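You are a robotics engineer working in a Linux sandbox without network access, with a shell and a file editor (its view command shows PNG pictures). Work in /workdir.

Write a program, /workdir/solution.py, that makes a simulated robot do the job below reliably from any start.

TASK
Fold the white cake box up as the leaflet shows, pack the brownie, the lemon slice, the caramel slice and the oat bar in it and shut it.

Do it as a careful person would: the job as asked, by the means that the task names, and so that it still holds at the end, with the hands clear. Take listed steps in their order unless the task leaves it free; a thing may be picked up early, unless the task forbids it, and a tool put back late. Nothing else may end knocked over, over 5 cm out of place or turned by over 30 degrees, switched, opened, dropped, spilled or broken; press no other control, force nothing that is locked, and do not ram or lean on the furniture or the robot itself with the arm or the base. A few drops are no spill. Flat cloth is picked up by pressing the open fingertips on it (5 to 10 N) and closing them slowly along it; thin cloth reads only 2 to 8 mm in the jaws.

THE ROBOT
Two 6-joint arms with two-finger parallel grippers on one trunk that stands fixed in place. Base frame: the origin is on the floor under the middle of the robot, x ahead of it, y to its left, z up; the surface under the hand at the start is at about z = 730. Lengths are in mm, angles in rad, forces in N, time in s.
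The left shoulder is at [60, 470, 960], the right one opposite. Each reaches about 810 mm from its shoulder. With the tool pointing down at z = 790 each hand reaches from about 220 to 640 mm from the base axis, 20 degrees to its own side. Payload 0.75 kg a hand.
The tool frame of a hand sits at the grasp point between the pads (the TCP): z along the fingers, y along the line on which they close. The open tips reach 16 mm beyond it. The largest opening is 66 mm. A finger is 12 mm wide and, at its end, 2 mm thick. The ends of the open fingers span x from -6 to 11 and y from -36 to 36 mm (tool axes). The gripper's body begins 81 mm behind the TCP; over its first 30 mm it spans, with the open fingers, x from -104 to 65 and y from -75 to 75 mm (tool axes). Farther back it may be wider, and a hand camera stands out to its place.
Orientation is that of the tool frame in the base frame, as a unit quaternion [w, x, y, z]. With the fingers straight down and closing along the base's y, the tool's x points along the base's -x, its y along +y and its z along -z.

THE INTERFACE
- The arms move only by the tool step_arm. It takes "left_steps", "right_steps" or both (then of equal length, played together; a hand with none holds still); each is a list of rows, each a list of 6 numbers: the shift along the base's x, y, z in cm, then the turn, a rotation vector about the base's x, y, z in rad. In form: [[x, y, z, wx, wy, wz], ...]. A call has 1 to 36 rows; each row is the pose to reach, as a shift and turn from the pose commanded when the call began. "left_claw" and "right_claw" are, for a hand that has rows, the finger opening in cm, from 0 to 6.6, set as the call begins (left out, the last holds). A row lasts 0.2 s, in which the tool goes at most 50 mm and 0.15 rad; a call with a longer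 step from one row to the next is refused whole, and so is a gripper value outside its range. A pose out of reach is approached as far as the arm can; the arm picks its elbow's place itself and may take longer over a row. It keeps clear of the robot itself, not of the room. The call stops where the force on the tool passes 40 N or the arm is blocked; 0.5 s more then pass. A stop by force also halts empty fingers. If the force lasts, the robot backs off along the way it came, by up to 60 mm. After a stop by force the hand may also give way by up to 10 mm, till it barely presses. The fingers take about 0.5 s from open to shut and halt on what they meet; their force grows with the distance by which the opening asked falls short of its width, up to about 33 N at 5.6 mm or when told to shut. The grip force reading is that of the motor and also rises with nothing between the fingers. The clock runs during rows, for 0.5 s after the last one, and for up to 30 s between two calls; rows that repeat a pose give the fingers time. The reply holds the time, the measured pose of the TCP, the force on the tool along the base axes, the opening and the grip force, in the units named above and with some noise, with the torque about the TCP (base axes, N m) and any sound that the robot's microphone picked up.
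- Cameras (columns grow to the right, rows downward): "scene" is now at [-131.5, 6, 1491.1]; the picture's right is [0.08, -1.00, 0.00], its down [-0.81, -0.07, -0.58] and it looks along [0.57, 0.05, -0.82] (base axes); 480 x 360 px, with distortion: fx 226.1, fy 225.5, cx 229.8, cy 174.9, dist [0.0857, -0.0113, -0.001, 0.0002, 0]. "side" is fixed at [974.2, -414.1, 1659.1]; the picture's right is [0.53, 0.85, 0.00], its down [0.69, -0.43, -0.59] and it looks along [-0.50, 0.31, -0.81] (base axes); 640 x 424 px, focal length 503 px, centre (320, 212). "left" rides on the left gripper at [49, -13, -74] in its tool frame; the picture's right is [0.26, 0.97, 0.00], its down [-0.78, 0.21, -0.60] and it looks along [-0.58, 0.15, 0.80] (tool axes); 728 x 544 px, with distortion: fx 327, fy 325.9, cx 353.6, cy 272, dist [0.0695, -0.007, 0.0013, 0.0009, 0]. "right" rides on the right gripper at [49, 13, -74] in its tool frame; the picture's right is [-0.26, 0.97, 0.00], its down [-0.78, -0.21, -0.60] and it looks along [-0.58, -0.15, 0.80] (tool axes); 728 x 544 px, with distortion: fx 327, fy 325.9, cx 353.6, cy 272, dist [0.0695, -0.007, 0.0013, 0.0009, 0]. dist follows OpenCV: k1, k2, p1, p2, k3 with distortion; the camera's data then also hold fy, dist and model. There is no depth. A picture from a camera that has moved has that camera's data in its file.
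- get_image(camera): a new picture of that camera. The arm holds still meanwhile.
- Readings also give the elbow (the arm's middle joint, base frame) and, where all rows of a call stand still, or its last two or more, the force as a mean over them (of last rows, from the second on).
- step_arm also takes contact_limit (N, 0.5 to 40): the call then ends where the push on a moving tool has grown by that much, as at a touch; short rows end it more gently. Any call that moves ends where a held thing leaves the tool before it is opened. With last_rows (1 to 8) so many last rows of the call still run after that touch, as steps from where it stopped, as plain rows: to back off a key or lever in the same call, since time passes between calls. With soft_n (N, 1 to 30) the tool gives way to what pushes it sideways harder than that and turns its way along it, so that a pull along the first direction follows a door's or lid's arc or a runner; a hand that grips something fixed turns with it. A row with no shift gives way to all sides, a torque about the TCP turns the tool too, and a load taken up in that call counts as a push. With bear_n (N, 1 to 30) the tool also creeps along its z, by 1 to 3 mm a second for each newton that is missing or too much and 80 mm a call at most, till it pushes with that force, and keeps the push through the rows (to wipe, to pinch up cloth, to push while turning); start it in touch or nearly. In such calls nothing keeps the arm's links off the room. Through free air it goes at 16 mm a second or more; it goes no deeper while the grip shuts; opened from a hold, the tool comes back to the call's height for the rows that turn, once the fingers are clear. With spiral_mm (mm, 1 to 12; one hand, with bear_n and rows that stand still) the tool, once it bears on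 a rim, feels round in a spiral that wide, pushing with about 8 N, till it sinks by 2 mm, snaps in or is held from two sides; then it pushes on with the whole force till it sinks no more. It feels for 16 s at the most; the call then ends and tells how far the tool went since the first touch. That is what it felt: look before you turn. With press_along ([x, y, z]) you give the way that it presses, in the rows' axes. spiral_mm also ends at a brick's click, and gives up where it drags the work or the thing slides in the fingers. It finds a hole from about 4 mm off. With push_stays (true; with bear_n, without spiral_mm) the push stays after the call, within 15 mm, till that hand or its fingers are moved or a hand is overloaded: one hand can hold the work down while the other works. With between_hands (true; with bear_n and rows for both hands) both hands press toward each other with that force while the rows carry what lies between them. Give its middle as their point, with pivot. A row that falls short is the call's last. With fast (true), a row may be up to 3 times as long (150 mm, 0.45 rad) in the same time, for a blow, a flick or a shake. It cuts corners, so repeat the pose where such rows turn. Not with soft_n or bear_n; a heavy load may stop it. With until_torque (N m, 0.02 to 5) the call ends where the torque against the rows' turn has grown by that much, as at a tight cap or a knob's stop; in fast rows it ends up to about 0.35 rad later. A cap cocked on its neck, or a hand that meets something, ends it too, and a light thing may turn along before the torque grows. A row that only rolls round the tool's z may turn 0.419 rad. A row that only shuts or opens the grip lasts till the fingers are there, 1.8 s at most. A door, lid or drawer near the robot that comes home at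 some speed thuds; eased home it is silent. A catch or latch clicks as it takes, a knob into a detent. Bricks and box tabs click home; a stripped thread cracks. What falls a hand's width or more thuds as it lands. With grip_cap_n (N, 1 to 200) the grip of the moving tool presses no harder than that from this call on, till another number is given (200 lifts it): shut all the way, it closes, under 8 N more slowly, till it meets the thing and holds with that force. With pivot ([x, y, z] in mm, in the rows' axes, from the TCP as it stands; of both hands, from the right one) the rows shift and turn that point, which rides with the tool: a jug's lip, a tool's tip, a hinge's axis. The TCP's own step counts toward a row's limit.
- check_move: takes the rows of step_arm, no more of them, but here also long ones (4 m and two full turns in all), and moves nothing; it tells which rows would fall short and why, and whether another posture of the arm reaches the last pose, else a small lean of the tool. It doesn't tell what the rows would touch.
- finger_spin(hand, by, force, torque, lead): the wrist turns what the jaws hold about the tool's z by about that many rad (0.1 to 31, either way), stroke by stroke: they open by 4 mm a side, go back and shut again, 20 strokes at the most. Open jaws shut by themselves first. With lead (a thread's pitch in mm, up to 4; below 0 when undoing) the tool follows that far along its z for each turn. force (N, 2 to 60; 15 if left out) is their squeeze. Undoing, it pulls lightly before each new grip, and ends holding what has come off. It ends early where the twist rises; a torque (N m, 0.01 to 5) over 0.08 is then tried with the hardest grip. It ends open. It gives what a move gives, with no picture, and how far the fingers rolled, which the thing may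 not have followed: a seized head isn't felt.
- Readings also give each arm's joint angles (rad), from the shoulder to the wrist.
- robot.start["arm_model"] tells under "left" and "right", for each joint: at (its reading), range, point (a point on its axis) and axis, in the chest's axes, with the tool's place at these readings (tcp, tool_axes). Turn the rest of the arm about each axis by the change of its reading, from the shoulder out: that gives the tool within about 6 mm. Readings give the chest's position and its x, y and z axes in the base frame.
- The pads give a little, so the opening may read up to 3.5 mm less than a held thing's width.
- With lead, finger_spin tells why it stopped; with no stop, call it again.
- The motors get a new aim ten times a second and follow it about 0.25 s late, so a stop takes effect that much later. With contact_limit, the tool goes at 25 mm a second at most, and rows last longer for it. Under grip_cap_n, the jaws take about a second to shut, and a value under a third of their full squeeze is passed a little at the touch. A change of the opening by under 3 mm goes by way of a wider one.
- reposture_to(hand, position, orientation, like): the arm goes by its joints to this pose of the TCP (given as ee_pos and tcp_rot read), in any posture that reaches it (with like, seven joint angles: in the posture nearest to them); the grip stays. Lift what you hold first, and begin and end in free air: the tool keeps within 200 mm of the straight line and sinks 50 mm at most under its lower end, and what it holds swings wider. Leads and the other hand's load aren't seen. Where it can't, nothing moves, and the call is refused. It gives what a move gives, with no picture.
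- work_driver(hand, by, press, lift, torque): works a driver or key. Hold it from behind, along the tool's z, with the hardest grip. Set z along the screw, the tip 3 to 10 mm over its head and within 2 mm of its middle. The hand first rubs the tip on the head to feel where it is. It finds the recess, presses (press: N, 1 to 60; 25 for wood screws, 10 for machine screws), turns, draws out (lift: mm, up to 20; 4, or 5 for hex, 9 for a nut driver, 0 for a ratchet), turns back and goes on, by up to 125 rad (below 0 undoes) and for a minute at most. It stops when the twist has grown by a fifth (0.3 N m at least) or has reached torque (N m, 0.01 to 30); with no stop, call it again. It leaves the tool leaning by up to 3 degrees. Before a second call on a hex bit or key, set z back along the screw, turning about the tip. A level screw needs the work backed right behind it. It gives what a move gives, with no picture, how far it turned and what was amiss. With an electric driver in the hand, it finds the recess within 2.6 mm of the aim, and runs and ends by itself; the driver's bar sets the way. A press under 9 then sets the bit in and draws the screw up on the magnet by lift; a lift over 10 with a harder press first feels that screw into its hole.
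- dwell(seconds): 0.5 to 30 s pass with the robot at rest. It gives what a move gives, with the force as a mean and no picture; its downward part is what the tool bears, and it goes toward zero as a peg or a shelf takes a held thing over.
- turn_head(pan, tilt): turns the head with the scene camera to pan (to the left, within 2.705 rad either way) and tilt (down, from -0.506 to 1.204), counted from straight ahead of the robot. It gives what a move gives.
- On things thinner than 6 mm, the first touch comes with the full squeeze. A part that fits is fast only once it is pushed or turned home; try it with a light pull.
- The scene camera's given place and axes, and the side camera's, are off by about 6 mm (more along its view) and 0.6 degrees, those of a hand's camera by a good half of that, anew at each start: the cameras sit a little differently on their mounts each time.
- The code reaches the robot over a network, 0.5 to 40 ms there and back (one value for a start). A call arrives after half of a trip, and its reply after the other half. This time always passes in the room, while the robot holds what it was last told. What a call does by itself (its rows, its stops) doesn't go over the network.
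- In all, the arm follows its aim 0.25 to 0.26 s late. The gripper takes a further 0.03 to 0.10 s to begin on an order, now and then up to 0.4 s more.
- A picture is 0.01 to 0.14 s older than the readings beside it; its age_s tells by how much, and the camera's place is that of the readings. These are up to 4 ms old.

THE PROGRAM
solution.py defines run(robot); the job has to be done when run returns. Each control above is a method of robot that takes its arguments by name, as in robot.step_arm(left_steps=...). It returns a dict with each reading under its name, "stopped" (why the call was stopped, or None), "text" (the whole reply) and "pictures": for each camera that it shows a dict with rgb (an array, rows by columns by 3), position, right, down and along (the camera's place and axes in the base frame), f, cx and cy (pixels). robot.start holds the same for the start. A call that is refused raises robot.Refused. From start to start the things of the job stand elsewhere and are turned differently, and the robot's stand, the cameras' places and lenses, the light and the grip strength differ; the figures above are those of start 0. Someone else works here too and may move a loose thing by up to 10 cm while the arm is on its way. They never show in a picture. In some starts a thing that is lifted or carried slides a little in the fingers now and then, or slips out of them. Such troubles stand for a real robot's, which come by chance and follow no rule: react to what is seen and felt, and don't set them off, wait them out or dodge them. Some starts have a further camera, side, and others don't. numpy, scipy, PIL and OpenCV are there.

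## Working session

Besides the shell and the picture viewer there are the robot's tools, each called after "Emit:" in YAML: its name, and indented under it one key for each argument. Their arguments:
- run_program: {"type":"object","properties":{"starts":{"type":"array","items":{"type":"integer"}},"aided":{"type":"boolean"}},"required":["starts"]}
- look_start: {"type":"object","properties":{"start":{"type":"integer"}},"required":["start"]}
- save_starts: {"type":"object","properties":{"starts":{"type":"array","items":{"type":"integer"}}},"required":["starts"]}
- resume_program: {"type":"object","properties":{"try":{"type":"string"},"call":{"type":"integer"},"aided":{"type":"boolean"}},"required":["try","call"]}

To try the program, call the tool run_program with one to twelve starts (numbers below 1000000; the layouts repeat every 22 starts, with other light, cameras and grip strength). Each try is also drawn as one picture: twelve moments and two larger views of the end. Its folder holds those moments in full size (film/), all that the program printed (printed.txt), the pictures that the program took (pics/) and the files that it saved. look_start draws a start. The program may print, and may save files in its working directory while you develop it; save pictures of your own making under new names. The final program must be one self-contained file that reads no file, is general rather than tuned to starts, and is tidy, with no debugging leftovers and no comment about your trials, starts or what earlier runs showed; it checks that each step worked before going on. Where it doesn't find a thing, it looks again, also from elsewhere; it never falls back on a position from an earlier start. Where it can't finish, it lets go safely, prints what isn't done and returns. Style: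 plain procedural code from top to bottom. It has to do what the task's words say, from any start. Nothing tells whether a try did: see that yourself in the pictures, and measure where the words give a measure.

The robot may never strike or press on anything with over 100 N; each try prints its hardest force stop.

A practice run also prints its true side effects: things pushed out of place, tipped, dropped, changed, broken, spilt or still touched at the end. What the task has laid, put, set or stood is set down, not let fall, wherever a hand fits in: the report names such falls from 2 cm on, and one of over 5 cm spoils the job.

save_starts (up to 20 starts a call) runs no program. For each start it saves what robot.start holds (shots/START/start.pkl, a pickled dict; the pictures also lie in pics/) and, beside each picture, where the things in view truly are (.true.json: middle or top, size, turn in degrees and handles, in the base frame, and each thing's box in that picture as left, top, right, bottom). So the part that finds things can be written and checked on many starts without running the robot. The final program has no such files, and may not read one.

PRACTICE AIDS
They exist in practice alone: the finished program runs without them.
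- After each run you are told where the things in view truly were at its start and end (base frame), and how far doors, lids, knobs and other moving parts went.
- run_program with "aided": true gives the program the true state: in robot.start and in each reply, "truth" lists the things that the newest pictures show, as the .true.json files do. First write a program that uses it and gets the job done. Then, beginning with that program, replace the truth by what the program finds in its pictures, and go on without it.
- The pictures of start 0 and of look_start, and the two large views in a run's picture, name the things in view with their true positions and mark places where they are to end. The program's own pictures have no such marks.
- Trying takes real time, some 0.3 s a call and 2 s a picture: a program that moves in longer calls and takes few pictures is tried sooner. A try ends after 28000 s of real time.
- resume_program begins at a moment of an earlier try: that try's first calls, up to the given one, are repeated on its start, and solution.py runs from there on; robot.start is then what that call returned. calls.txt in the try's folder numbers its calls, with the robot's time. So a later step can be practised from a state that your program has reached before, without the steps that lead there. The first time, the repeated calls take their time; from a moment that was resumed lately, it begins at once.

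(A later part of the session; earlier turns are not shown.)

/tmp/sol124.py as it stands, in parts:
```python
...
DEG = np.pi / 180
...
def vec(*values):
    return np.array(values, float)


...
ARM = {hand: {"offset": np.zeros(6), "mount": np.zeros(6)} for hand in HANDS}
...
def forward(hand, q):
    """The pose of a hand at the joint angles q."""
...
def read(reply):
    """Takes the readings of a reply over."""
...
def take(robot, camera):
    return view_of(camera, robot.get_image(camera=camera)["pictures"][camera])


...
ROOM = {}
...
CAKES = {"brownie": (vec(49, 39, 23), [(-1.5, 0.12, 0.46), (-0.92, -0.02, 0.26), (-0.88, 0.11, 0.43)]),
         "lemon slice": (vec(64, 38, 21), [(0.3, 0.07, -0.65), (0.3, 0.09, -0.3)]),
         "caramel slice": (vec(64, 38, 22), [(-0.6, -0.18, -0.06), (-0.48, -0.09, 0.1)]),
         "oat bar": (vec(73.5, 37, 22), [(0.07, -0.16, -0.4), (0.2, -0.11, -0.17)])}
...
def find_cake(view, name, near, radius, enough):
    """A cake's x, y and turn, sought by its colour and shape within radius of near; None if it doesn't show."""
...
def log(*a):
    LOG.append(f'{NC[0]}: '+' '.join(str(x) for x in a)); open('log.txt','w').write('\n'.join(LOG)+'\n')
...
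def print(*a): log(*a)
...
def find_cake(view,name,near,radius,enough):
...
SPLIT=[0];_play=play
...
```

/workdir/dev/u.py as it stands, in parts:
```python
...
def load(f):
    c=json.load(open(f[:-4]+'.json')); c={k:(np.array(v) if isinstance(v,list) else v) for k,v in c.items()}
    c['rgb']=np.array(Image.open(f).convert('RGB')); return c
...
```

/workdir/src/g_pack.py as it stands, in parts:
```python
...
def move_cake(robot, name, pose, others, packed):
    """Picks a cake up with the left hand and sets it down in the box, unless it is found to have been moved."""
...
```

```bash
cd /workdir; cat src/g_pack.py src/h_run.py
```

```text
# ---------------------------------------------------------------- packing

# The cakes are soft: the jaws close by no more than this on them.
SQUEEZE = 7.0


def obstacles(cakes):
    """The walls and these cakes as blocks: the foot's middle, the turn, and half length, half width and height."""
    walls = [((0, 83), (104, 6, 54)), ((-101.6, 0), (2, 88, 53)), ((101.6, 0), (2, 88, 53)),
             ((-72, -84), (30, 2, 51)), ((72, -84), (30, 2, 51))]
    return ([(at((*spot, 0), DOWN)[0], BOX[0], size) for spot, size in walls]
            + [(vec(*pose[:2], CAKE_FLOOR), pose[2], CAKES[name][0] / (2, 2, 1)) for name, pose in cakes.items()])


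def clearance(points, blocks):
    return min((abs((points - foot) @ rot_z(turn)) - size).max(axis=1).min() for foot, turn, size in blocks)


def hand_outline(point, tool, opening):
    """Points on the outside of the fingers and the camera."""
    fingers = [(x * (6 + 0.22 * up), y * (opening / 2 + 2 + 0.35 * up), -up)
               for x in (1, -1) for y in (1, -1) for up in range(0, 61, 10)]
    return point + np.array(fingers + [(x, y, -77) for x in (40, 62) for y in (-40, 0, 40)]) @ tool.T


def grasp_pose(spot, heading, lean, tilt=0.0):
    """The left hand round a cake, leaning along it and tilted across it (degrees).

    A hand that leans far takes the cake short of its middle.
    """
    tool = rot_z(heading) @ rot(EX * tilt * DEG) @ tool_frame(0, lean, 0)
    short = rot_z(heading) @ EX * np.interp(lean, (27, 36), (0, 6))
    return vec(*(spot[:2] + 6 * tool[:2, 2]), CAKE_FLOOR + 5.5 + abs(tool[2]) @ (7, 20, 0)) - short, tool


def reach_cost(point, tool):
    """A cost that rises as the left elbow straightens and as the shoulder nears its stop."""
    shoulder = inverse("left", point, tool)[1] - ARM["left"]["offset"][1]
    return 3 * max(stretch("left", point, tool) - 584, 0) + (100 * max(shoulder - 1.15, 0)) ** 2


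def choose_place(name, heading, lean, width, packed):
    """The cost and the spot of the best of six places in the box for a cake that is held so."""
    size = CAKES[name][0]
    length = size[0] + size[1] - width
    rim = np.array([(x * width, y * length, 5) for x in (-0.5, 0, 0.5) for y in (-0.5, -0.2, 0.2, 0.5)])
    choices = []
    for x, y in itertools.product((-50, 4, 56), (65 - length / 2, length / 2 - 74)):
        spot = at((x, y, 0), DOWN)[0]
        pose = grasp_pose(spot, heading, lean)
        points = np.r_[hand_outline(*pose, width + 8), spot + rim @ rot_z(-BOX[0])]
        choices.append((reach_cost(*pose) - 8 * min(clearance(points, obstacles(packed)), 6), *spot))
    return min(choices)[0], min(choices)[1:]


def choose_grasp(name, pose, others, packed):
    """How to hold a cake (heading, lean, tilt), the width that is gripped, the room round it, and where it goes."""
    blocks, choices = obstacles(others), []
    for across, lean in itertools.product((0, 1), range(0, 40, 3)):
        width = CAKES[name][0][1 - across]
        if width > 56:
            continue
        place_cost, spot = choose_place(name, BOX[0] - np.pi / 2, lean, width, packed)
        for heading, tilt in itertools.product(pose[2] + (across + vec(0, 2)) * np.pi / 2, range(-16, 17, 2)):
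            point, tool = grasp_pose(pose, heading, lean, tilt)
            q = inverse("left", point, tool)
            if 0.3 < q[4] < 2.1 and abs(q[5]) < 2.6:
                room = min(clearance(hand_outline(point, tool, width), blocks), 20)
                cost = (place_cost + reach_cost(point, tool) + (abs(tilt) + 6) * (1 + 2 * across)
                        + 0.4 * lean + 5 * abs(q[5]) - 5 * min(room, 12) + max(250 - (point - 150 * tool[:, 2])[0], 0))
                choices.append((cost, (heading, lean, tilt), width, room, spot))
    return min(choices)[1:]


def view_from_above(robot, spot, height):
    """A steep view of a spot of the table from the left hand's camera."""
    away = vec(*spot[:2], 0) - SHOULDER["left"] * vec(1, 1, 0)
    point = vec(*spot[:2], TABLE + height) - unit(away) * max(np.linalg.norm(away) - 530, 15)
    travel(robot, {"left": (point, tool_frame(np.arctan2(away[1], away[0]) / DEG, 0, 0))}, 110, {"left": 66})
    return take(robot, "left")


def seek_cake(robot, name):
    """Finds a cake, and those that lie next to it."""
    middle = ROOM["tray"].mean(axis=0)
    spot = ROOM.get(name, middle)
    for radius, height in ((190, 130), (190, 180), (320, 130), (320, 200), (0, 150)):
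        view = view_from_above(robot, spot, height)
        pose = find_cake(view, name, spot, 110, 0.75)
        if pose is not None:
            others = {other: find_cake(view, other, pose, 90, 0.6) for other in CAKES if other != name}
            return pose, {other: seen for other, seen in others.items() if seen is not None}
        travel(robot, {"left": parked("left")})
        spot = find_cake(take(robot, "scene"), name, middle, radius, 0.4)
        spot = middle if spot is None else spot
    raise GiveUp("the " + name + " is not to be seen")


def carrying_way(start, end, heading, lean, tilt):
    """The poses that take a cake from one spot to another: low, but over the other cakes and the walls."""
    bearings = [np.arctan2(spot[1] - SHOULDER["left"][1], spot[0] - SHOULDER["left"][0]) for spot in (start, end)]
    headings = bearings + wrap(vec(heading, BOX[0] - np.pi / 2) - bearings)
    way = []
    for x, y, turn, slant in np.linspace((*start[:2], headings[0], tilt), (*end[:2], headings[1], 0), 16):
        point, tool = grasp_pose((x, y), turn, lean, slant)
        outside = (abs(vec(x - BOX[-2], y - BOX[-1], 0) @ rot_z(BOX[0])) - (104, 88, 0)).max()
        way.append((point + EZ * np.interp(outside, (55, 85), (60, 33)), tool))
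    return way


def set_jaws(robot, opening):
    """Moves the left fingers while the arm stays quite still."""
    reply = robot.step_arm(left_steps=[[0] * 6] * 7, left_claw=opening / 10)
    read(reply)
    if reply["stopped"]:
        halted(HANDS)


def move_cake(robot, name, pose, others, packed):
    """Picks a cake up with the left hand and sets it down in the box, unless it is found to have been moved."""
    for back, radius in (((10, 0, -80), 14), ((0, 0, -40), 5)):
        grasp, width, room, spot = choose_grasp(name, pose, others, packed)
        point, tool = grasp_pose(pose, *grasp)
        travel(robot, {"left": (point + tool @ back, tool)}, claws={"left": 66})
        pose = find_cake(take(robot, "left"), name, pose, radius, 0.7)
        if pose is None:
            return
        ROOM[name] = pose
    if room < 2:
        raise GiveUp("there is no room for the fingers round the " + name)
    point, tool = grasp_pose(pose, *grasp)
    move(robot, {"left": [(point - 34 * tool[:, 2], tool)] * 2 + [(point, tool)] * 2}, 8,
         {"left": min(66, width + 1.5 * max(room, 5))})
    move(robot, {"left": [(point, tool)] * 4}, claws={"left": width + 4}, grip_cap_n=5)
    set_jaws(robot, width - SQUEEZE)
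    goal = grasp_pose(spot, BOX[0] - np.pi / 2, grasp[1])
    goal = vec(*goal[0][:2], point[2] - 0.5), goal[1]
    way = carrying_way(pose, spot, *grasp)
    try:
        for stage, step in ((way[:1], 10), (way[1:], 25), ([goal] * 3, 10)):
            move(robot, {"left": stage}, step, carrying=True)
            if ARM["left"]["grip"] < 1:
                raise Stopped("the " + name + " is not in the fingers")
    except Stopped:
        if ARM["left"]["grip"] >= 1:
            reached = np.argmin([np.linalg.norm(stop[0] - pose_of("left")[0]) for stop in way])
            move(robot, {"left": way[reached::-1] + [(point, tool)] * 2}, 12)
        raise
    set_jaws(robot, width + 8)
    move(robot, {"left": [raised(goal, 90)]}, 12, grip_cap_n=200)


def cakes_in_box(robot):
    """Looks into the box; gives the poses of the cakes that lie in it."""
    for _ in range(2):
        travel(robot, {"left": at((-20, 35, 130), slanted(3, -7, EX))}, 110, {"left": 66})
        view = take(robot, "left")
        if believe([view], [BOX], {}):
            break
        look_round(robot, {})
    inside = {}
    for name in CAKES:
        pose = find_cake(view, name, BOX[-2:], 100, 0.55)
        if pose is not None and overhang(name, pose) < 25 and all(np.linalg.norm((pose - other)[:2]) > 20
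                                                                  for other in inside.values()):
            inside[name] = pose
    return inside


def overhang(name, pose):
    """How far a cake reaches out of the part of the box's floor that the wings and the flap leave free."""
    middle = vec(*(pose[:2] - BOX[-2:]), 0) @ rot_z(BOX[0]) + 6 * EY
    return (abs(middle) + abs(rot_z(pose[2] - BOX[0])) @ CAKES[name][0] / 2 - (93, 78, 99)).max()


def pack(robot):
    """Packs the cakes, the farthest first, until a look into the box shows all four."""
    travel(robot, {hand: parked(hand) for hand in HANDS}, 130)
    scene = take(robot, "scene")
    for name in CAKES:
        pose = find_cake(scene, name, ROOM["tray"].mean(axis=0), 190, 0.4)
        ROOM[name] = ROOM["tray"].mean(axis=0) if pose is None else pose
    for _ in range(14):
        inside = cakes_in_box(robot)
        missing = [name for name in CAKES if name not in inside or overhang(name, inside[name]) > 0]
        if not missing:
            return
        ROOM.update(inside)
        name = max(missing, key=lambda key: np.linalg.norm(ROOM[key][:2] - SHOULDER["left"][:2]) + 1000 * (key in inside))
        inside.pop(name, None)
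        attempt(robot, move_cake, name, *seek_cake(robot, name), inside)
    raise GiveUp("not packed: " + ", ".join(missing))


# ---------------------------------------------------------------- shutting

def ray(fold):
    """The way that a panel of the lid's side leads when it has turned this far from lying flat."""
    return vec(0, -np.cos(fold * DEG), np.sin(fold * DEG))


def behind(back, lid, gap=0, down=0, onward=0, beyond=0, opening=66):
    """A pose of the right hand against the outside of the lid.

    From halfway on one fingertip pins the box at the lid's crease, and the other sets the lid's angle.
    """
    reach = np.interp(back + lid, (70, 135), (145, 73)) + beyond
    point = vec(0, -86.5, BOARD / 2) + 51.1 * ray(back) + reach * ray(back + lid) + (BOARD / 2 + gap) * ray(back + lid - 90)
    lean = np.interp(back + lid, (25, 60, 90, 150, 190), (45, 60, 60, 30, -10))
    return at(point - opening / 2 * ray(180 - lean), slanted(0, lean, EY), (0, onward, -down))


def before(y, z, lean, force=0):
    """A pose of the left hand at the middle of the box's front."""
    return at((0, y, z), tool_frame(-90, lean, 90), -force * EY)


def tuck_flap(robot):
    """Bends the flap down by its edge with the left hand, then bears on its face and leads it in behind the front wall."""
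    def on_flap(lid, flap, reach, lean, force, below=0):
        point = vec(0, -86.5, 52.5) + 163.7 * ray(90 + lid) + reach * ray(90 + lid + flap) + 3 * ray(lid + flap)
        return before(point[1], point[2] - below, lean, force)

    move(robot, {"left": [before(76, 54, 50), before(78, 60, 50), before(125, 70, 50), before(125, 90, 10)]}, 15)
    move(robot, {"left": [on_flap(60, 58, 46, 10, 0, 24), on_flap(60, 78, 44, 10, 2, 22), on_flap(60, 98, 43, 10, 3, 18),
                          on_flap(62, 104, 32, 12, 4), on_flap(70, 112, 32, 45, 6)],
                 "right": [behind(90, lid, 0, down, onward)
                           for lid, down, onward in ((60, 9, 2), (60, 12, 3), (60, 13, 4), (62, 14, 5), (70, 14, 5))]}, 4)
    move(robot, {"right": [behind(90, fold, 0, 14, 5) for fold in (76, 83)],
                 "left": [on_flap(76, 110, 25, 45, 6), on_flap(82, 101, 15, 45, 6)]}, 3)
    move(robot, {"left": [before(90, 63, 45), before(140, 66, 45)], "right": [behind(90, 84, 0, 14, 2)]}, 8)


def press_lid(robot):
    """Presses the tucked-in lid home with the right hand, which stands over it, and takes the hand away."""
    move(robot, {"right": [behind(90, fold, 0, 15, 2) for fold in range(84, 93)]}, 6)
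    robot.dwell(seconds=10)
    move(robot, {"right": [behind(90, 90), behind(90, 90, 80, beyond=-60), behind(90, 90, 150, beyond=-120)]}, 8)


def lower_lid(robot):
    """Swings the lid over with the right hand, tucks its flap in and presses it home."""
    back, lid = angle("back"), min(angle("lid"), 55)
    if back + angle("lid") > 168:
        travel(robot, {"right": behind(90, 80, 15)}, headroom(), {"right": 66})
    else:
        hold_front(robot)
        travel(robot, {"right": behind(back, lid, 25, beyond=35, opening=0)}, headroom(), {"right": 0})
        move(robot, {"right": [behind(fold, lid, gap, opening=0) for fold, gap in np.linspace((back, 18), (90, 0), 12)]}, 15)
        move(robot, {"right": [behind(90, lid)] * 2}, 35, {"right": 66})
        move(robot, {"right": [behind(90, fold) for fold in np.linspace(lid, 60, 12)] + [behind(90, 60, 0, 9, 2)] * 2}, 8)
        tuck_flap(robot)
    press_lid(robot)


def shut(robot):
    """Shuts the lid, and sees that it stays shut with the hands clear."""
    for _ in range(4):
        attempt(robot, lower_lid)
        robot.dwell(seconds=10)
        expect({"back": 90, "lid": 91, "flap": 89, "near back ear": 90, "far back ear": 90})
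        look_round(robot, {"back": (20, 90), "lid": (0, 94), "flap": (10, 110)})
        if angle("back") > 80 and angle("back") + angle("lid") > 168:
            look(robot, "right", at((-40, 10, 120), slanted(10, 0, EY)), {"lid": (75, 94)})
            travel(robot, {"right": parked("right")}, 150)
            if angle("back") + angle("lid") > 176:
                return
    raise GiveUp("the lid is not shut")


def run(robot):
    steps = [(calibrate, "finding the blank"), (fold_walls, "the side walls"), (fold_ears, "the ears"),
             (fold_front, "the front wall"), (fold_lid, "the lid's wings and flap"), (fold_back, "the back wall"),
             (pack, "packing the cakes"), (shut, "shutting the lid")]
    read(robot.start)
    seat_cameras(robot.start)
    halted(HANDS)
    try:
        reset_arms(robot)
        while steps:
            if not any(attempt(robot, steps[0][0]) for _ in range(3)):
                raise GiveUp("the arms are stopped again and again")
            steps.pop(0)
        print("The box is folded, packed and shut.")
    except (GiveUp, robot.Refused) as trouble:
        print(f"Not finished: {trouble}. Not done: {', '.join(words for _, words in steps)}.")
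        let_go(robot)
```

```bash
cd /workdir; cat src/e_work.py; cat b.sh r.sh s.sh l.sh q.sh t.sh; cat dev/dbg.py
```

```text
# ---------------------------------------------------------------- working at the box

def angle(name):
    """A panel's angle as last seen, in degrees."""
    return BOX[INDEX[name]] / DEG


def expect(angles):
    """Sets the angles (degrees) that panels should have now; the next look starts from them."""
    BOX[[INDEX[name] for name in angles]] = vec(*angles.values()) * DEG


def pointing(along, across):
    """The tool frame whose fingers point along one direction and close along the other."""
    z = unit(along)
    y = unit(across - z * (across @ z))
    return np.column_stack([np.cross(y, z), y, z])


def slanted(toward_x, toward_y, across):
    """Fingers that slant from straight down by these degrees toward x and y."""
    return pointing(vec(np.tan(toward_x * DEG), np.tan(toward_y * DEG), -1), across)


def at(point, tool, push=(0, 0, 0), finger=0.0):
    """The pose that brings the fingertips to a point of the box's frame and pushes there.

    With finger, it is the one fingertip that far along the tool's y that does so.
    """
    turn = rot_z(BOX[0])
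    lever, push = turn @ tool @ EY * finger, turn @ push
    return vec(*BOX[-2:], TABLE) + turn @ point - lever, turn @ tool, np.r_[push, np.cross(lever, push) / 1000]


def headroom():
    """A height at which the fingertips pass over the box."""
    return max(placed(panel_frames(BOX), EDGE_OWNER, EDGE_POINT)[:, 2].max() - TABLE + 25, 60)


def aside():
    """Where the left hand waits while the right one works alone."""
    return at((0, 350, 140), slanted(0, -15, EY))


def hold(robot, hand, point, tool, force):
    """Holds the box down with a hand's shut fingers, unless they do so there already."""
    pose, aim = at(point, tool, -force * EZ), ARM[hand]["aim"]
    if len(aim) < 3 or aim[2][2] > -force / 2 or np.linalg.norm(aim[0] - pose[0]) > 12:
        travel(robot, {hand: at(point + 9 * EZ, tool)}, headroom() + 20, {hand: 0})
        move(robot, {hand: [at(point, tool), pose]}, 4)


def rise(robot, height, hands=HANDS):
    move(robot, {hand: [ARM[hand]["aim"][:2], raised(ARM[hand]["aim"], height)] for hand in hands})


def let_go(robot):
    """Opens jaws that have something between them, draws both hands up out of the work and parks them."""
    claws = {hand: 66 for hand in HANDS if ARM[hand]["width"] > 1}
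    for hand in HANDS * 2:
        point, tool = pose_of(hand)
        try:
            move(robot, {hand: [ARM[hand]["aim"][:2]] * 2}, claws=claws, grip_cap_n=200)
            if np.linalg.norm(point - parked(hand)[0]) > 40:
                move(robot, {hand: [(point + 14 * EZ, tool), (point + 14 * EZ - 50 * tool[:, 2], tool)]}, 15)
                travel(robot, {hand: parked(hand)}, headroom() + 40)
        except (Stopped, robot.Refused):
            continue
    try:
        reset_arms(robot)
    except robot.Refused:
        halted(HANDS)


def attempt(robot, action, *arguments):
    """Does an action; if the robot stops it on the way, the hands let go. Tells whether it went undisturbed."""
    try:
        action(robot, *arguments)
        if not any(ARM[hand]["unsure"] for hand in HANDS):
            return True
    except (Stopped, robot.Refused):
        pass
    let_go(robot)
    return False


def believe(views, guesses, moved):
    """Takes over the box's state from the views, if they show the box and the moved panels well."""
    box, doubt, seen = track(views, guesses, moved)
    shown, due = support(seen, box, ALL_PANELS)
    if (shown < max(0.52 * due, 20) or max(doubt[-2:]) > 1.5
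            or any(np.dot(support(seen, box, family([name])), (1, -0.4)) < -2 for name in moved)):
        return False
    BOX[:] = box
    return True


def look_round(robot, moved):
    """Finds the box anew: first with the scene camera, then from three sides with the hands."""
    height = 270 if "lid" in moved or "back" in moved else max(headroom() + 20, 130)
    for _ in range(2):
        travel(robot, {hand: parked(hand) for hand in HANDS}, height)
        views, before = [take(robot, "scene")], BOX.copy()
        found = find_box(views[0], BOX, BOX[0] + np.arange(-45, 46, 5) * DEG)
        if found is not None:
            BOX[:] = found
        for hand, point, tool in (("right", (0, -250), slanted(0, 10, -EX)), ("right", (0, -90), slanted(0, 5, -EX)),
                                  ("left", (-50, 160), slanted(5, -20, EX))):
            travel(robot, {hand: at((*point, height), tool)}, claws={hand: 66})
            views.append(take(robot, hand))
            travel(robot, {hand: raised(parked(hand), height)})
        if believe(views, [before, BOX], moved):
            return
    raise GiveUp("the box can't be made out")


def look(robot, hand, pose, moved):
    """Looks at the box from a pose, and from elsewhere if that doesn't show it well."""
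    travel(robot, {hand: pose}, pose[0][2] - TABLE, {hand: 66})
    if not believe([take(robot, hand)], [BOX], moved):
        look_round(robot, moved)


def lane():
    """The y at which the blank, with its front wall flat, lies clear of the tray."""
    return np.clip(ROOM["tray"][:, 1].min() - 220, -175, -150)


def place_for(side):
    """Where the box has to lie (x, y, turn) for the hands to reach a side wall past the robot's body and the leaflet."""
    return vec(np.clip(ROOM["depth"] - 170, 400, 416) - 36 * (side == "far"), lane(), 0)


def beside_tray():
    """Where the box is packed."""
    return vec(380, np.clip(ROOM["tray"][:, 1].min() - 112, -62, -47), 0)


def lies_at(place, within):
    return np.linalg.norm(BOX[-2:] - place[:2]) < within and abs(BOX[0] - place[2]) < within / 200


def pressing(hand, spot, height, push=(0, 0, 0)):
    """A pose for shut fingers on or over a spot of the blank, leaning as far as the arm's reach asks.

    Near its shoulder the arm is stiff, and the push is eased.
    """
    point = at((*spot, height), DOWN)[0]
    away = (point - SHOULDER[hand])[:2]
    lean = np.arcsin(np.clip((np.linalg.norm(away) - 520) / 216, 0, 0.68)) / DEG
    share = np.interp(np.linalg.norm(away), (300, 450), (0.55, 1))
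    return point, tool_frame(np.arctan2(*away[::-1]) / DEG, lean, 80 * SIGN[hand]), np.r_[push, 0, 0, 0] * share


def drag_blank(robot, place):
    """Slides the flat blank with the fingertips of both hands, first away from the tray and the leaflet."""
    spots = {hand: (np.clip(330 - at((0, y, 0), DOWN)[0][0], -30, 50), y) for hand, y in zip(HANDS, (120, -170))}
    travel(robot, {hand: pressing(hand, spots[hand], 12) for hand in HANDS}, 90, {hand: 0 for hand in HANDS})
    move(robot, {hand: [pressing(hand, spots[hand], 2), pressing(hand, spots[hand], 2, -8 * EZ)] for hand in HANDS}, 5)
    start = BOX[[-2, -1, 0]]
    corner = np.r_[np.minimum(start, place)[:2], (start[2] + place[2]) / 2]
    ways = {hand: [ARM[hand]["aim"]] for hand in HANDS}
    for stage in (corner, place):
        BOX[[-2, -1, 0]] = stage
        for hand in HANDS:
            onward = pressing(hand, spots[hand], 2)[0] - ways[hand][-1][0]
            if np.linalg.norm(onward) > 3:
                ways[hand].append(pressing(hand, spots[hand], 2, 3.5 * unit(onward) - 8 * EZ))
    move(robot, {hand: ways[hand] + ways[hand][-1:] * (5 - len(ways[hand])) for hand in HANDS}, 8)
    move(robot, {hand: [pressing(hand, spots[hand], height) for height in (2, 70)] for hand in HANDS}, 12)


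def carry_box(robot, place):
    """Slides the box by its far wall."""
    def grip(height):
        return at((101.6, -35, height), slanted(0, 18, -EX))

    travel(robot, {"right": grip(70), "left": aside()}, headroom(), {"right": 44})
    move(robot, {"right": [grip(28)]}, 12)
    move(robot, {"right": [grip(28)] * 5}, claws={"right": 0}, grip_cap_n=20)
    BOX[[-2, -1, 0]] = place
    move(robot, {"right": [grip(28)] * 2}, 8)
    move(robot, {"right": [grip(28)] * 3 + [grip(70)]}, 15, {"right": 30}, grip_cap_n=200)


def bring_box(robot, place, within):
    """Brings the box to a place (x, y, turn), unless it is that near to it already."""
    for _ in range(5):
        if lies_at(place, within):
            return
        attempt(robot, carry_box if angle("far wall") > 70 else drag_blank, place)
        look(robot, "right", at((0, -90, headroom() + 20), slanted(0, 0, -EX)), {})
        within += 2
    raise GiveUp("the box can't be slid to where the hands can work on it")


cd /workdir; cat src/*.py dev/dbg.py "$@" > solution.py && python3 -m py_compile solution.py
# r.sh RUN CALL files...: builds a solution.py that restores the state of that moment and runs exp(robot)
cd /workdir; R=$(ls -d runs/$1*|head -1); N=$2; shift; shift
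python3 - $R $N > /tmp/st.py <<'PY'
import sys,base64,pickle,zlib
S=pickle.load(open(f"{sys.argv[1]}/st{sys.argv[2]}.pkl","rb"))
for h in S['ARM']: S['ARM'][h].setdefault('fingers',pickle.load(open('dev/fingers.pkl','rb')))
print(f'''
def run(robot):
    import base64
    r=pickle.loads(__import__('zlib').decompress(base64.b64decode({base64.b64encode(zlib.compress(pickle.dumps(S)))!r})))
    for h in HANDS: ARM[h].update(r['ARM'][h])
    BOX[:]=r['BOX'];SCENE_ERROR[:]=r['SCENE_ERROR'];ROOM.update(r['ROOM']);LOCKED[:]=r.get('LOCKED',[]);NC[0]={sys.argv[2]}
    try: exp(Spy(robot))
    except (GiveUp,Stopped) as e: log('FAIL',e)
def sync(robot,cam='side'):
    robot.get_image(camera=cam);t=true_box(TR);BOX[1:-2]=np.where(np.isnan(t),BOX,t)[1:-2];return t
def loc(p): return (p-vec(*BOX[-2:],TABLE))@rot_z(BOX[0])
''')
PY
./b.sh /tmp/st.py "$@"
# short form of the logs
cd /workdir; ./l.sh "$@" | python3 -c "
import sys,re
last={};out=''
for l in sys.stdin:
    l=l.strip();m=re.match(r'(\d+): (see|UNSEEN) (.*)\| err(.*)',l)
    if l.startswith('=='): out+='\n'+l+'\n';last={};continue
    if m:
        d={k:int(v) for k,v in re.findall(r'(\w+)=(-?\d+)',m[3])};ch=[f'{k}{v}' for k,v in d.items() if abs(v-last.get(k,0))>3.5];last.update({k:v for k,v in d.items() if abs(v-last.get(k,0))>3.5})
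        e=[x for x in m[4].split() if abs(int(re.search(r'[+-]\d+',x)[0]))>(7 if x[0] in 'xy' else 2 if x[0]=='t' else 14 if x[0] in 'TI' else 7)]
        out+=(' UNSEEN' if m[2]!='see' else '')+(' ['+' '.join(ch)+(' ERR '+' '.join(e) if e else '')+']' if ch or e else '')
    elif not l.endswith('hold left'): out+='; '+l.replace(': ',':',1)[:170]
print(out)"
cd /workdir; for N in ${@:-$(ls -d runs/*|tail -1|cut -c6-8)}; do for D in runs/$N*; do echo "== $D"; cat $D/log.txt | tr -s ' ' | sed 's/; the commanded pose is now the measured one//;s/, approached as far as the arm can//' | cut -c1-260; done; done
cd /workdir; ./l.sh "$@" | sed 's/ z\[[^]]*\]//g; s/ g[0-9.]*//g; s/\.[0-9]*//g; s/\[ /[/g; s/ \]/]/g'
cd /workdir; OMP_NUM_THREADS=1 OPENBLAS_NUM_THREADS=1 python3 dev/tt.py "$@"
import pickle,time
np.set_printoptions(precision=1,suppress=True,linewidth=200)
LOG=[];TR={};ALLT={};REC=[];NC=[0];WATCH=[''];TRACE=[]
def log(*a):
    LOG.append(f'{NC[0]}: '+' '.join(str(x) for x in a)); open('log.txt','w').write('\n'.join(LOG)+'\n')
TN={'front':'front wall','top':'wall top','inner':'inner wall','back':'back wall','lid':'lid','flap':'lid flap'}
for a,b in(('near','right'),('far','left')): TN.update({a+' wall':b+' side',a+' front ear':b+' front ear',a+' back ear':b+' back ear',a+' wing':b+' lid wing'})
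SHORT='th F T I B L Fl Sn Efn Ebn Wn Sf Eff Ebf Wf x y'.split()
def true_box(T):
    b=np.full(len(BOX),np.nan)
    for k,n in TN.items():
        if 'white cake box '+n in T: b[INDEX[k]]=T['white cake box '+n]['now']*DEG
    t=T.get('white cake box')
    if t: b[0]=wrap((t['yaw']+180)*DEG);b[-2:]=t['centre'][:2]
    return b
def state(): return dict(ARM={h:dict(ARM[h]) for h in HANDS},BOX=BOX.copy(),SCENE_ERROR=SCENE_ERROR.copy(),ROOM=dict(ROOM),LOCKED=list(LOCKED))
class Spy:
    def __init__(s,r): s.r=r;s.start=r.start;s.Refused=r.Refused
    def __getattr__(s,n):
        def f(**k):
            NC[0]+=1
            try: r=getattr(s.r,n)(**k)
            except s.Refused as e: log('REFUSED',n,str(e)[:200]);raise
            if r.get('stopped'): log('STOP',r['stopped'][:150])
            for l in r['text'].splitlines():
                if 'heard' in l or 'reach' in l: log(l[:200])
            if n=='get_image':
                TR.clear();TR.update({t['name']:t for t in r.get('truth',[])})
                ALLT.update(TR)
                REC.append(dict(state(),n=NC[0],cam=k['camera'],truth=dict(TR),pic={a:b for a,b in r['pictures'][k['camera']].items() if a!='rgb'}));pickle.dump(REC,open('rec.pkl','wb'))
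            if TRACE and n in('step_arm','dwell'):
                read(r);log('     ',*[f"{h[0]} {pose_of(h)[0]-(0,0,730)} w{r[h+'_width']:.1f} g{r[h+'_grip_force']:.1f} F{ARM[h]['force']} z{pose_of(h)[1][:2,2]/DEG}" for h in TRACE])
            if WATCH[0] and n=='step_arm':
                t={t['name']:t for t in s.r.get_image(camera='side' if 'side' in s.start['pictures'] else 'scene')['truth']};NC[0]+=1
                log('   ',' '.join(f'{a}{x:.0f}' for a,x in zip(SHORT,true_box(t)/np.r_[np.full(15,DEG),1,1]) if a in WATCH[0].split() and x==x),*[f"{h[0]}:w{r[h+'_width']:.0f}" for h in HANDS if h+'_steps' in k])
            return r
        return f
def fmt(b,ref=None):
    v=np.r_[b[:-2]/DEG,b[-2:]]
    if ref is None: return ' '.join(f'{k}={x:.0f}' for k,x in zip(SHORT,v))
    return ' '.join(f'{k}{x:+.0f}' for k,x in zip(SHORT,v-np.r_[ref[:-2]/DEG,ref[-2:]]) if abs(x)>2.5)
_believe=believe
def believe(views,guess,moved):
    t=time.time();REC[-1].update(moved=moved,nv=len(views),guess=[g.copy() for g in guess]);pickle.dump(REC,open('rec.pkl','wb'))
    ok=_believe(views,guess,moved);T={}
    for r in REC[-len(views):]: T.update(r['truth'])
    tb=true_box(T);log('  see' if ok else '  UNSEEN',fmt(BOX),'| err',fmt(BOX,tb))
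    if CHEAT and T:
        bad=abs(tb-BOX)>np.r_[np.full(len(PANELS),6*DEG),7,7];BOX[bad]=tb[bad];return True
    return ok
def loc(p): return (p-vec(*BOX[-2:],TABLE))@rot_z(BOX[0])
def st(): log('      ',loc(pose_of('left')[0]),ARM['left']['force'],loc(pose_of('right')[0]),ARM['right']['force'])
CHEAT=0
_attempt=attempt
def attempt(robot,action,*a):
    log(action.__name__,*[x for x in a if isinstance(x,(str,list))]);pickle.dump(state(),open(f'st{NC[0]}.pkl','wb'))
    return _attempt(robot,action,*a)
_run=run
def print(*a): log(*a)
def run(robot): _run(Spy(robot))
_find_cake=find_cake
def find_cake(view,name,near,radius,enough):
    p=_find_cake(view,name,near,radius,enough);t=TR.get(name)
    if t and radius!=90:
        d=np.linalg.norm(vec(*t['centre'][:2])-near[:2])
        if p is None and d<radius: log('  MISSED',name,t['centre'],t['tilt'],radius)
        if p is not None:
            e=np.r_[p[:2]-t['centre'][:2],(p[2]/DEG-t['yaw']+90)%180-90]
            if abs(e[:2]).max()>(25 if view['camera']=='scene' else 9) or abs(e[2])>7 and view['camera']!='scene': log('  cake err',name,e,radius)
    return p
_cg=choose_grasp
def choose_grasp(*a):
    r=_cg(*a)
    if TRACE: log('  grasp',r[0][0]/DEG,r[0][1:],r[1],round(r[2],1),loc(vec(*r[3])))
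    return r
SPLIT=[0];_play=play
def play(robot,paths,claws=None,**k):
    n=len(list(paths.values())[0])
    if not SPLIT[0] or n<=SPLIT[-1]: return _play(robot,paths,claws,**k)
    for i in range(0,n,SPLIT[0]): _play(robot,{h:p[i:i+SPLIT[0]] for h,p in paths.items()},claws if i==0 else None,**k)
```

```bash
cd /workdir; ls runs | tail -8; ls runs/150_start239; sed -n 385,410p runs/150_start239/calls.txt | cut -c1-260
```

```text
148_start232
149_start232
150_start233
150_start234
150_start235
150_start239
150_start240
150_start241
calls.txt
film
film.png
log.txt
pics
printed.txt
rec.pkl
solution.py
st102.pkl
st111.pkl
st113.pkl
st123.pkl
st130.pkl
st142.pkl
st154.pkl
st161.pkl
st173.pkl
st185.pkl
st186.pkl
st197.pkl
st2.pkl
st207.pkl
st214.pkl
st228.pkl
st235.pkl
st257.pkl
st259.pkl
st268.pkl
st270.pkl
st280.pkl
st288.pkl
st298.pkl
st308.pkl
st316.pkl
st326.pkl
st332.pkl
st339.pkl
st352.pkl
st358.pkl
st374.pkl
st390.pkl
st412.pkl
st426.pkl
st52.pkl
st58.pkl
st65.pkl
st73.pkl
st75.pkl
st85.pkl
st95.pkl
385 1079.1 s step_arm
386 1081.0 s step_arm
387 1083.4 s step_arm
388 1083.4 s get_image
389 1089.0 s step_arm
390 1089.0 s get_image
391 1093.9 s step_arm
392 1094.0 s get_image
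393 1096.6 s step_arm
394 1096.6 s get_image
395 1098.9 s step_arm
396 1100.2 s step_arm
397 1102.5 s step_arm
398 1103.9 s step_arm
399 1107.4 s step_arm
400 1110.7 s step_arm
401 1111.8 s step_arm
402 1113.4 s step_arm
403 1119.6 s step_arm
404 1120.5 s step_arm
405 1121.4 s step_arm
406 1122.4 s step_arm
407 1123.1 s reposture_to
408 1124.0 s reposture_to
409 1129.3 s step_arm
410 1129.3 s get_image
```

```bash
cd /workdir; cat runs/150_start239/printed.txt | tail -20; tail -22 runs/150_start239/log.txt | cut -c1-220; cat src/d_cake.py | head -20; ls dev; cat dev/e2.py
```

```text
332:   see th=-1 F=90 T=86 I=94 B=-1 L=1 Fl=62 Sn=90 Efn=90 Ebn=87 Wn=93 Sf=90 Eff=90 Ebf=86 Wf=101 x=409 y=-55 | err T-4 I+4
332: fold_back
332: carry_box
339:   see th=-1 F=90 T=86 I=94 B=0 L=0 Fl=62 Sn=89 Efn=90 Ebn=87 Wn=93 Sf=88 Eff=90 Ebf=86 Wf=102 x=382 y=-48 | err T-4 I+4
339: raise_lid
352:   see th=-1 F=90 T=86 I=94 B=26 L=-1 Fl=61 Sn=89 Efn=90 Ebn=88 Wn=91 Sf=90 Eff=90 Ebf=87 Wf=89 x=383 y=-48 | err T-4 I+4
352: pack
356:   see th=-1 F=90 T=86 I=94 B=27 L=-3 Fl=61 Sn=90 Efn=90 Ebn=87 Wn=91 Sf=88 Eff=90 Ebf=88 Wf=88 x=382 y=-45 | err T-4 I+4
358: move_cake oat bar
372:   see th=-1 F=90 T=86 I=94 B=27 L=-3 Fl=61 Sn=91 Efn=90 Ebn=86 Wn=92 Sf=88 Eff=90 Ebf=87 Wf=88 x=382 y=-44 | err T-4 I+4 Ebn-3 y+3
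374: move_cake caramel slice
388:   see th=-1 F=90 T=86 I=94 B=27 L=-2 Fl=61 Sn=91 Efn=90 Ebn=85 Wn=92 Sf=88 Eff=90 Ebf=87 Wf=88 x=382 y=-43 | err T-4 I+4 Ebn-4 y+4
390: move_cake lemon slice
400: STOP stopped in row 9 (left hand): the held thing left the tool; the commanded pose is now the measured one
410:   see th=-1 F=90 T=86 I=94 B=27 L=-2 Fl=61 Sn=91 Efn=90 Ebn=86 Wn=92 Sf=88 Eff=90 Ebf=87 Wf=88 x=382 y=-44 | err T-4 I+4 Ebn-3 y+3
412: move_cake brownie
426:   see th=-1 F=90 T=86 I=94 B=27 L=-2 Fl=61 Sn=91 Efn=90 Ebn=86 Wn=92 Sf=88 Eff=90 Ebf=87 Wf=88 x=382 y=-44 | err T-4 I+4 Ebn-3 y+3
426: shut
426: lower_lid
451:   see th=-1 F=90 T=86 I=94 B=89 L=88 Fl=64 Sn=91 Efn=90 Ebn=90 Wn=92 Sf=96 Eff=90 Ebf=90 Wf=88 x=384 y=-46 | err T-4 I+4 L-5 Fl-23 Sf+6
453:   see th=-1 F=90 T=86 I=94 B=88 L=92 Fl=64 Sn=91 Efn=90 Ebn=90 Wn=92 Sf=93 Eff=90 Ebf=90 Wf=88 x=382 y=-45 | err T-4 I+4 Fl-23
454: The box is folded, packed and shut.
# ---------------------------------------------------------------- seeing the cakes

# Each cake's length, width and height, and its colours from matt to glossy. A colour is the
# logarithm of red, of green over red and of blue over red, less those of the table's wood.
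CAKES = {"brownie": (vec(49, 39, 23), [(-1.5, 0.12, 0.46), (-0.92, -0.02, 0.26), (-0.88, 0.11, 0.43)]),
         "lemon slice": (vec(64, 38, 21), [(0.3, 0.07, -0.65), (0.3, 0.09, -0.3)]),
         "caramel slice": (vec(64, 38, 22), [(-0.6, -0.18, -0.06), (-0.48, -0.09, 0.1)]),
         "oat bar": (vec(73.5, 37, 22), [(0.07, -0.16, -0.4), (0.2, -0.11, -0.17)])}
OTHER_COLOURS = [(0, 0, 0), (-0.4, -0.02, -0.05), (0.1, 0.11, 0.3), (0.25, 0.22, 0.56), (-0.4, 0.24, 0.62)]
CAKE_FLOOR = TABLE + 3.5


def cake_edges(view, size, poses):
    """How plainly the picture shows the top and foot edges of a cake of this size at each pose (x, y, turn)."""
    outs = np.repeat([EX, EY, -EX, -EY], 7, axis=0)
    rim = (outs + np.cross(outs, EZ) * np.tile(np.linspace(-0.8, 0.8, 7), 4)[:, None]) * size / 2
    turns = Rotation.from_rotvec(-poses[:, 2:] * EZ).as_matrix()
    feet, outs = rim @ turns + np.c_[poses[:, :2], np.full(len(poses), CAKE_FLOOR)][:, None], outs @ turns
    sight = view["position"] - feet
    step = outs * (0.7 + np.linalg.norm(sight, axis=2, keepdims=True) / view["focal"][0])
005_start11.pkl
005_start13.pkl
a_old.py
c1.py
col.py
dbg.py
e1.py
e10.py
e11.py
e12.py
e2.py
e3.py
e4.py
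e5.py
e6.py
e7.py
e8.py
e9.py
em.py
fake.py
fg.py
fg2.py
fingers.pkl
fits.pkl
flat.py
g_old.py
geo.py
k3.py
kin.py
kp.py
kp2.py
lay.py
lib.py
m.py
m_works.py
mean.npy
ov.py
p2.py
p3.py
pre.py
rect.py
rect2.py
sub.py
t1.py
t2.py
t3.py
t4.py
t5.py
t6.py
t7.py
tr.py
tr2.py
tr3.py
tt.py
u.py
v.py
x.py
x1.py
x2.py
x3.py
x4.py
x5.py
x6.py
x7.py
x8.py
x9.py
def exp(robot):
    global move
    _m=move;n=[0]
    def move(robot,ways,step=25.0,*a,**k):
        if step==4 and len(ways)==2: WATCH[0]='B L Fl y';TRACE.append('left');SPLIT[:]=[4,4]
        if step==8 and len(ways)==2: SPLIT[:]=[0]
        _m(robot,ways,step,*a,**k)
    lower_lid(robot)
```

```bash
cd /workdir; cat > dev/e3.py <<'E'
def exp(robot):
    name='lemon slice'
    view=take(robot,'left')
    pose=find_cake(view,name,ROOM[name],110,0.75)
    others={o:find_cake(view,o,pose,90,0.6) for o in CAKES if o!=name};others={o:s for o,s in others.items() if s is not None}
    robot.get_image(camera='scene')
    log({k:(v['centre'],v.get('yaw'),v.get('size')) for k,v in TR.items() if k in CAKES})
    log(TR[name])
    packed={k:vec(*TR[k]['centre'][:2],TR[k]['yaw']*DEG) for k in ('oat bar','caramel slice') if k in TR}
    TRACE.append('left');SPLIT[:]=[2,3]
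    try: move_cake(robot,name,pose,others,packed)
    finally:
        robot.get_image(camera='left');log(TR.get(name))
E
./r.sh 150_start239 390 dev/e3.py; ls runs/150_start239/pics | tail -12
```

```text
478_left.json
478_left.png
495_scene.json
495_scene.png
497_right.json
497_right.png
500_right.json
500_right.png
503_left.json
503_left.png
506_right.json
506_right.png
```

Emit:
resume_program:
  try: "150_start239"
  call: 390
  aided: true

```text
start 239: the program ran to its end; ended at 1132 s after 47 calls; force stops 0; side effects: none; picture: runs/151_start239/film.png
truly, at the start (base frame, mm): white cake box middle [393.0, -79.0, 731.0], turned -157.0 degrees; brownie middle [345.0, 219.0, 746.0], turned -89.0 degrees; white cake box inside top [393.0, -80.0, 733.0], turned -157.0 degrees; lemon slice middle [418.0, 222.0, 744.0], turned -94.0 degrees; caramel slice middle [490.0, 221.0, 745.0], turned -96.0 degrees; oat bar middle [561.0, 211.0, 745.0], turned -90.0 degrees; white cake box right front ear middle [231.0, -26.0, 731.0], turned to -0.0 degrees (shut 90.0, open 0.0); white cake box right side middle [276.0, -129.0, 731.0], turned to 0.0 degrees (shut 90.0, open 0.0); white cake box front wall middle [348.0, 24.0, 731.0], turned to -0.0 degrees (shut 90.0, open 0.0); white cake box wall top middle [337.0, 51.0, 731.0], turned to -0.0 degrees (shut 90.0, open 0.0); white cake box inner wall middle [325.0, 77.0, 731.0], turned to -0.0 degrees (shut 90.0, open 0.0); chimney biscuit middle [518.0, 478.0, 766.0], turned -90.0 degrees; white cake box right back ear middle [320.0, -232.0, 731.0], turned to 0.0 degrees (shut 90.0, open 0.0); white cake box back wall middle [437.0, -182.0, 731.0], turned to -0.0 degrees (shut 90.0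, open 0.0); forked tree biscuit middle [566.0, 478.0, 776.0], turned -90.0 degrees; white cake box left front ear middle [464.0, 75.0, 731.0], turned to -0.0 degrees (shut 90.0, open 0.0)
truly, at the end (base frame, mm): white cake box middle [382.0, -47.0, 731.0], turned 179.0 degrees; brownie middle [345.0, 219.0, 746.0], turned -89.0 degrees; white cake box inside top [382.0, -49.0, 733.0], turned 179.0 degrees; lemon slice middle [385.0, -12.0, 743.0], turned -91.0 degrees; caramel slice middle [386.0, -90.0, 744.0], turned -91.0 degrees; oat bar middle [332.0, -16.0, 744.0], turned -91.0 degrees; white cake box wall top middle [384.0, 37.0, 783.0], turned to 90.0 degrees (shut 90.0, open 0.0); white cake box inner wall middle [384.0, 33.0, 757.0], turned to 89.2 degrees (shut 90.0, open 0.0); white cake box front wall middle [384.0, 40.0, 757.0], turned to 89.4 degrees (shut 90.0, open 0.0); white cake box left front ear middle [456.0, 35.0, 757.0], turned to 89.6 degrees (shut 90.0, open 0.0); white cake box right front ear middle [311.0, 38.0, 757.0], turned to 89.6 degrees (shut 90.0, open 0.0); white cake box left side middle [484.0, -49.0, 757.0], turned to 89.3 degrees (shut 90.0, open 0.0); white cake box right side middle [280.0, -45.0, 757.0], turned to 89.3 degrees (shut 90.0, open 0.0); white cake box left back ear middle [454.0, -133.0, 757.0], turned to 88.0 degrees (shut 90.0, open 0.0); white cake box right back ear middle [307.0, -129.0, 757.0], turned to 88.9 degrees (shut 90.0, open 0.0); white cake box lid flap middle [376.0, -328.0, 844.0], turned to 61.3 degrees (shut 90.0, open 0.0)
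truly, parts that move: white cake box right front ear turns from 90 (shut) to 0 (open) degrees: -0 at the start, -27.9 to 146.8 on the way, 89.6 at the end; white cake box right side turns from 90 (shut) to 0 (open) degrees: 0 at the start, 0 to 148.2 on the way, 89.3 at the end; white cake box front wall turns from 90 (shut) to 0 (open) degrees: -0 at the start, -0.1 to 90.6 on the way, 89.4 at the end; white cake box wall top turns from 90 (shut) to 0 (open) degrees: -0 at the start, -0.2 to 91.8 on the way, 90 at the end; white cake box inner wall turns from 90 (shut) to 0 (open) degrees: -0 at the start, -0 to 130.8 on the way, 89.2 at the end; white cake box right back ear turns from 90 (shut) to 0 (open) degrees: 0 at the start, -28.3 to 152.6 on the way, 88.9 at the end; white cake box back wall turns from 90 (shut) to 0 (open) degrees: -0 at the start, -0.9 to 26.7 on the way, 26.7 at the end; white cake box left front ear turns from 90 (shut) to 0 (open) degrees: -0 at the start, -26.4 to 149.4 on the way, 89.6 at the end
```

```bash
cd /workdir; ./l.sh 151
```

```text
== runs/151_start239
392: {'brownie': ([345.0, 219.0, 746.0], -89.0, [52.0, 42.0, 24.0]), 'lemon slice': ([418.0, 222.0, 744.0], -94.0, [64.0, 38.0, 21.0]), 'caramel slice': ([386.0, -90.0, 744.0], -91.0, [64.0, 38.0, 22.0]), 'oat bar': ([332.0, -16.0, 744.0], -91.0, [75.0, 38.0, 
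392: {'name': 'lemon slice', 'centre': [418.0, 222.0, 744.0], 'size': [64.0, 38.0, 21.0], 'yaw': -94.0, 'tilt': 0, 'foot_top_z': [734.0, 755.0]}
392: grasp 266.0 (0, 0) 38.0 15.3 [ 4. 33. 0.]
393: l [404. 230.6 130.4] w65.5 g0.0 F[ 1.6 -0.9 -3.5] z[ 0.1 -0.2]
394: l [406. 232.1 124.9] w65.5 g0.0 F[-1.1 -0.6 2.8] z[-0. 0.]
395: l [407.4 233.1 118.2] w65.5 g0.0 F[-1.6 0.3 2.4] z[-0.2 0.1]
396: l [410.4 232.7 113.1] w65.5 g0.0 F[-6.2 3.7 0.6] z[ 0. -0.]
397: l [413.4 232.7 109.1] w65.5 g0.0 F[-3.3 1. 1.4] z[ 0.3 -0.2]
398: l [415.1 231.9 102.8] w65.5 g0.0 F[-5.3 3.3 0.9] z[-0.1 -0.1]
399: l [416.1 233.3 97.2] w65.5 g0.1 F[ 1.3 -1.6 2.8] z[0.1 0.1]
400: l [418. 232.9 91.4] w65.5 g0.1 F[-2.9 0.9 2.1] z[-0. -0.2]
401: l [418.8 233.7 88.2] w65.5 g0.1 F[-6.4 4.3 1.2] z[-0.1 0.2]
402: l [418.8 233.1 88.4] w65.5 g0.0 F[-0.1 0. -2. ] z[-0.1 -0.1]
403: grasp 266.6 (0, 0) 38.0 16.1 [ 4. 33. 0.]
404: l [419. 234.5 88.6] w65.5 g0.0 F[ 1. -1.3 -3.9] z[-0.1 0.4]
405: l [420.1 228.7 73.3] w65.5 g0.1 F[-3.4 3.2 1.9] z[ 0.2 -0.2]
406: l [420.4 226.1 58.2] w65.5 g0.0 F[-5.1 4.4 1.3] z[ 0.1 -0.1]
407: l [420. 222.9 50.5] w65.5 g0.0 F[-4.5 4.3 1.5] z[0.1 0.1]
408: l [418.5 223.9 48.2] w65.5 g0.0 F[ 1.2 -0.8 1.8] z[0. 0.1]
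410: l [418.4 224. 43.8] w61.7 g0.0 F[-1.4 0.4 2.2] z[-0. 0.1]
411: l [417.8 224.1 29.1] w61.7 g0.0 F[-0.4 -0.7 1.3] z[0.1 0.1]
412: l [418.6 224.2 17. ] w61.7 g0.1 F[-5. 2.8 3.1] z[-0.1 0.2]
413: l [418.7 223.8 8.8] w61.7 g0.0 F[ 0.7 -0.4 2.4] z[0.1 0.2]
414: l [417.7 224.7 8.3] w48.8 g0.0 F[-1.4 -0.1 1.8] z[-0.2 0.3]
415: l [419. 224. 8.6] w42.5 g0.1 F[ 0. 0.1 -0.9] z[ 0.1 -0.1]
416: l [419.7 224.7 8.6] w32.2 g3.7 F[0. 0. 0.] z[ 0.1 -0.1]
417: l [419. 224.7 25.9] w32.2 g3.3 F[ 0.7 0.3 -4.2] z[0.1 0.1]
418: l [418.9 224.4 42.3] w32.2 g3.5 F[ 0.1 0.5 -4.8] z[0.1 0.1]
419: l [413.9 191.7 41. ] w32.2 g3.5 F[-5.1 4.7 0.5] z[0.3 0.1]
420: l [408.8 161.2 42.4] w32.2 g3.6 F[-5.3 5.7 1.5] z[ 0.1 -0. ]
421: l [405. 129.9 43.5] w32.2 g4.1 F[-4.5 5.2 1.9] z[-0.2 0.1]
422: l [400.3 98.1 69.7] w32.2 g3.6 F[-5.5 6.9 1. ] z[0.1 0. ]
423: l [397.3 67.1 68.8] w32.2 g3.6 F[-5.8 7.8 0.9] z[-0.1 0.3]
424: l [392.5 35.8 69.1] w32.2 g3.2 F[-6.4 9. 0.6] z[ 0.1 -0. ]
425: l [387.5 5.1 68.8] w32.2 g3.8 F[-7.3 11.1 0.4] z[ 0. -0.1]
426: l [387.2 -9.3 70. ] w32.2 g3.7 F[-6.8 12.2 0.7] z[0.2 0. ]
427: l [386.5 -10.2 52.1] w32.2 g3.4 F[ 1.1 -1.3 1.1] z[ 0.1 -0.1]
428: l [385.7 -10.5 33.9] w32.2 g3.6 F[ 0. -1.2 2.4] z[-0.2 0.1]
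429: l [385.2 -9.1 15.1] w32.2 g3.7 F[-3.8 4.2 2.2] z[-0.4 0.5]
430: l [386.3 -9.7 7.5] w32.2 g3.5 F[0.7 0.3 4.6] z[-0. 0.4]
431: l [385.2 -9.8 6.5] w32.3 g4.2 F[ 4.2 -6.6 -4.2] z[-0.2 0.2]
432: l [385.2 -10. 6.9] w46.5 g0.0 F[ 9.4 -13. -4.2] z[-0.1 -0. ]
433: l [386.3 -10.8 32.2] w46.5 g0.0 F[ 0.6 -1.6 -4.6] z[ 0.2 -0.2]
434: l [386.5 -10.5 54.9] w46.5 g0.1 F[ 0. -1. -3.5] z[ 0.2 -0.2]
435: l [386.1 -9.6 77.9] w46.5 g0.0 F[ 0.5 -0.5 -3.5] z[ 0.2 -0.1]
436: l [386.4 -10.4 89.3] w46.5 g0.1 F[-1.2 1. -0.9] z[0. 0.1]
437: {'name': 'lemon slice', 'centre': [385.0, -12.0, 743.0], 'size': [64.0, 38.0, 21.0], 'yaw': -91.0, 'tilt': 0, 'foot_top_z': [733.0, 754.0]}
```

```bash
cd /workdir; cat > dev/probe.py <<'E'
def run(robot):
    read(robot.start)
    log(robot.start['text'][:700])
    log(forward('left',ARM['left']['q'])[0])
    r=robot.get_image(camera='left')
    log([t for t in r['truth'] if t['name'] in CAKES])
E
./b.sh dev/probe.py; python3 -c "
import pickle;S=pickle.load(open('runs/150_start239/st390.pkl','rb'));print(S['ARM']['left']['offset'])"
```

```text
[-0.01034292  0.00779368 -0.00984565  0.03890887  0.01007834 -0.01806546]
```

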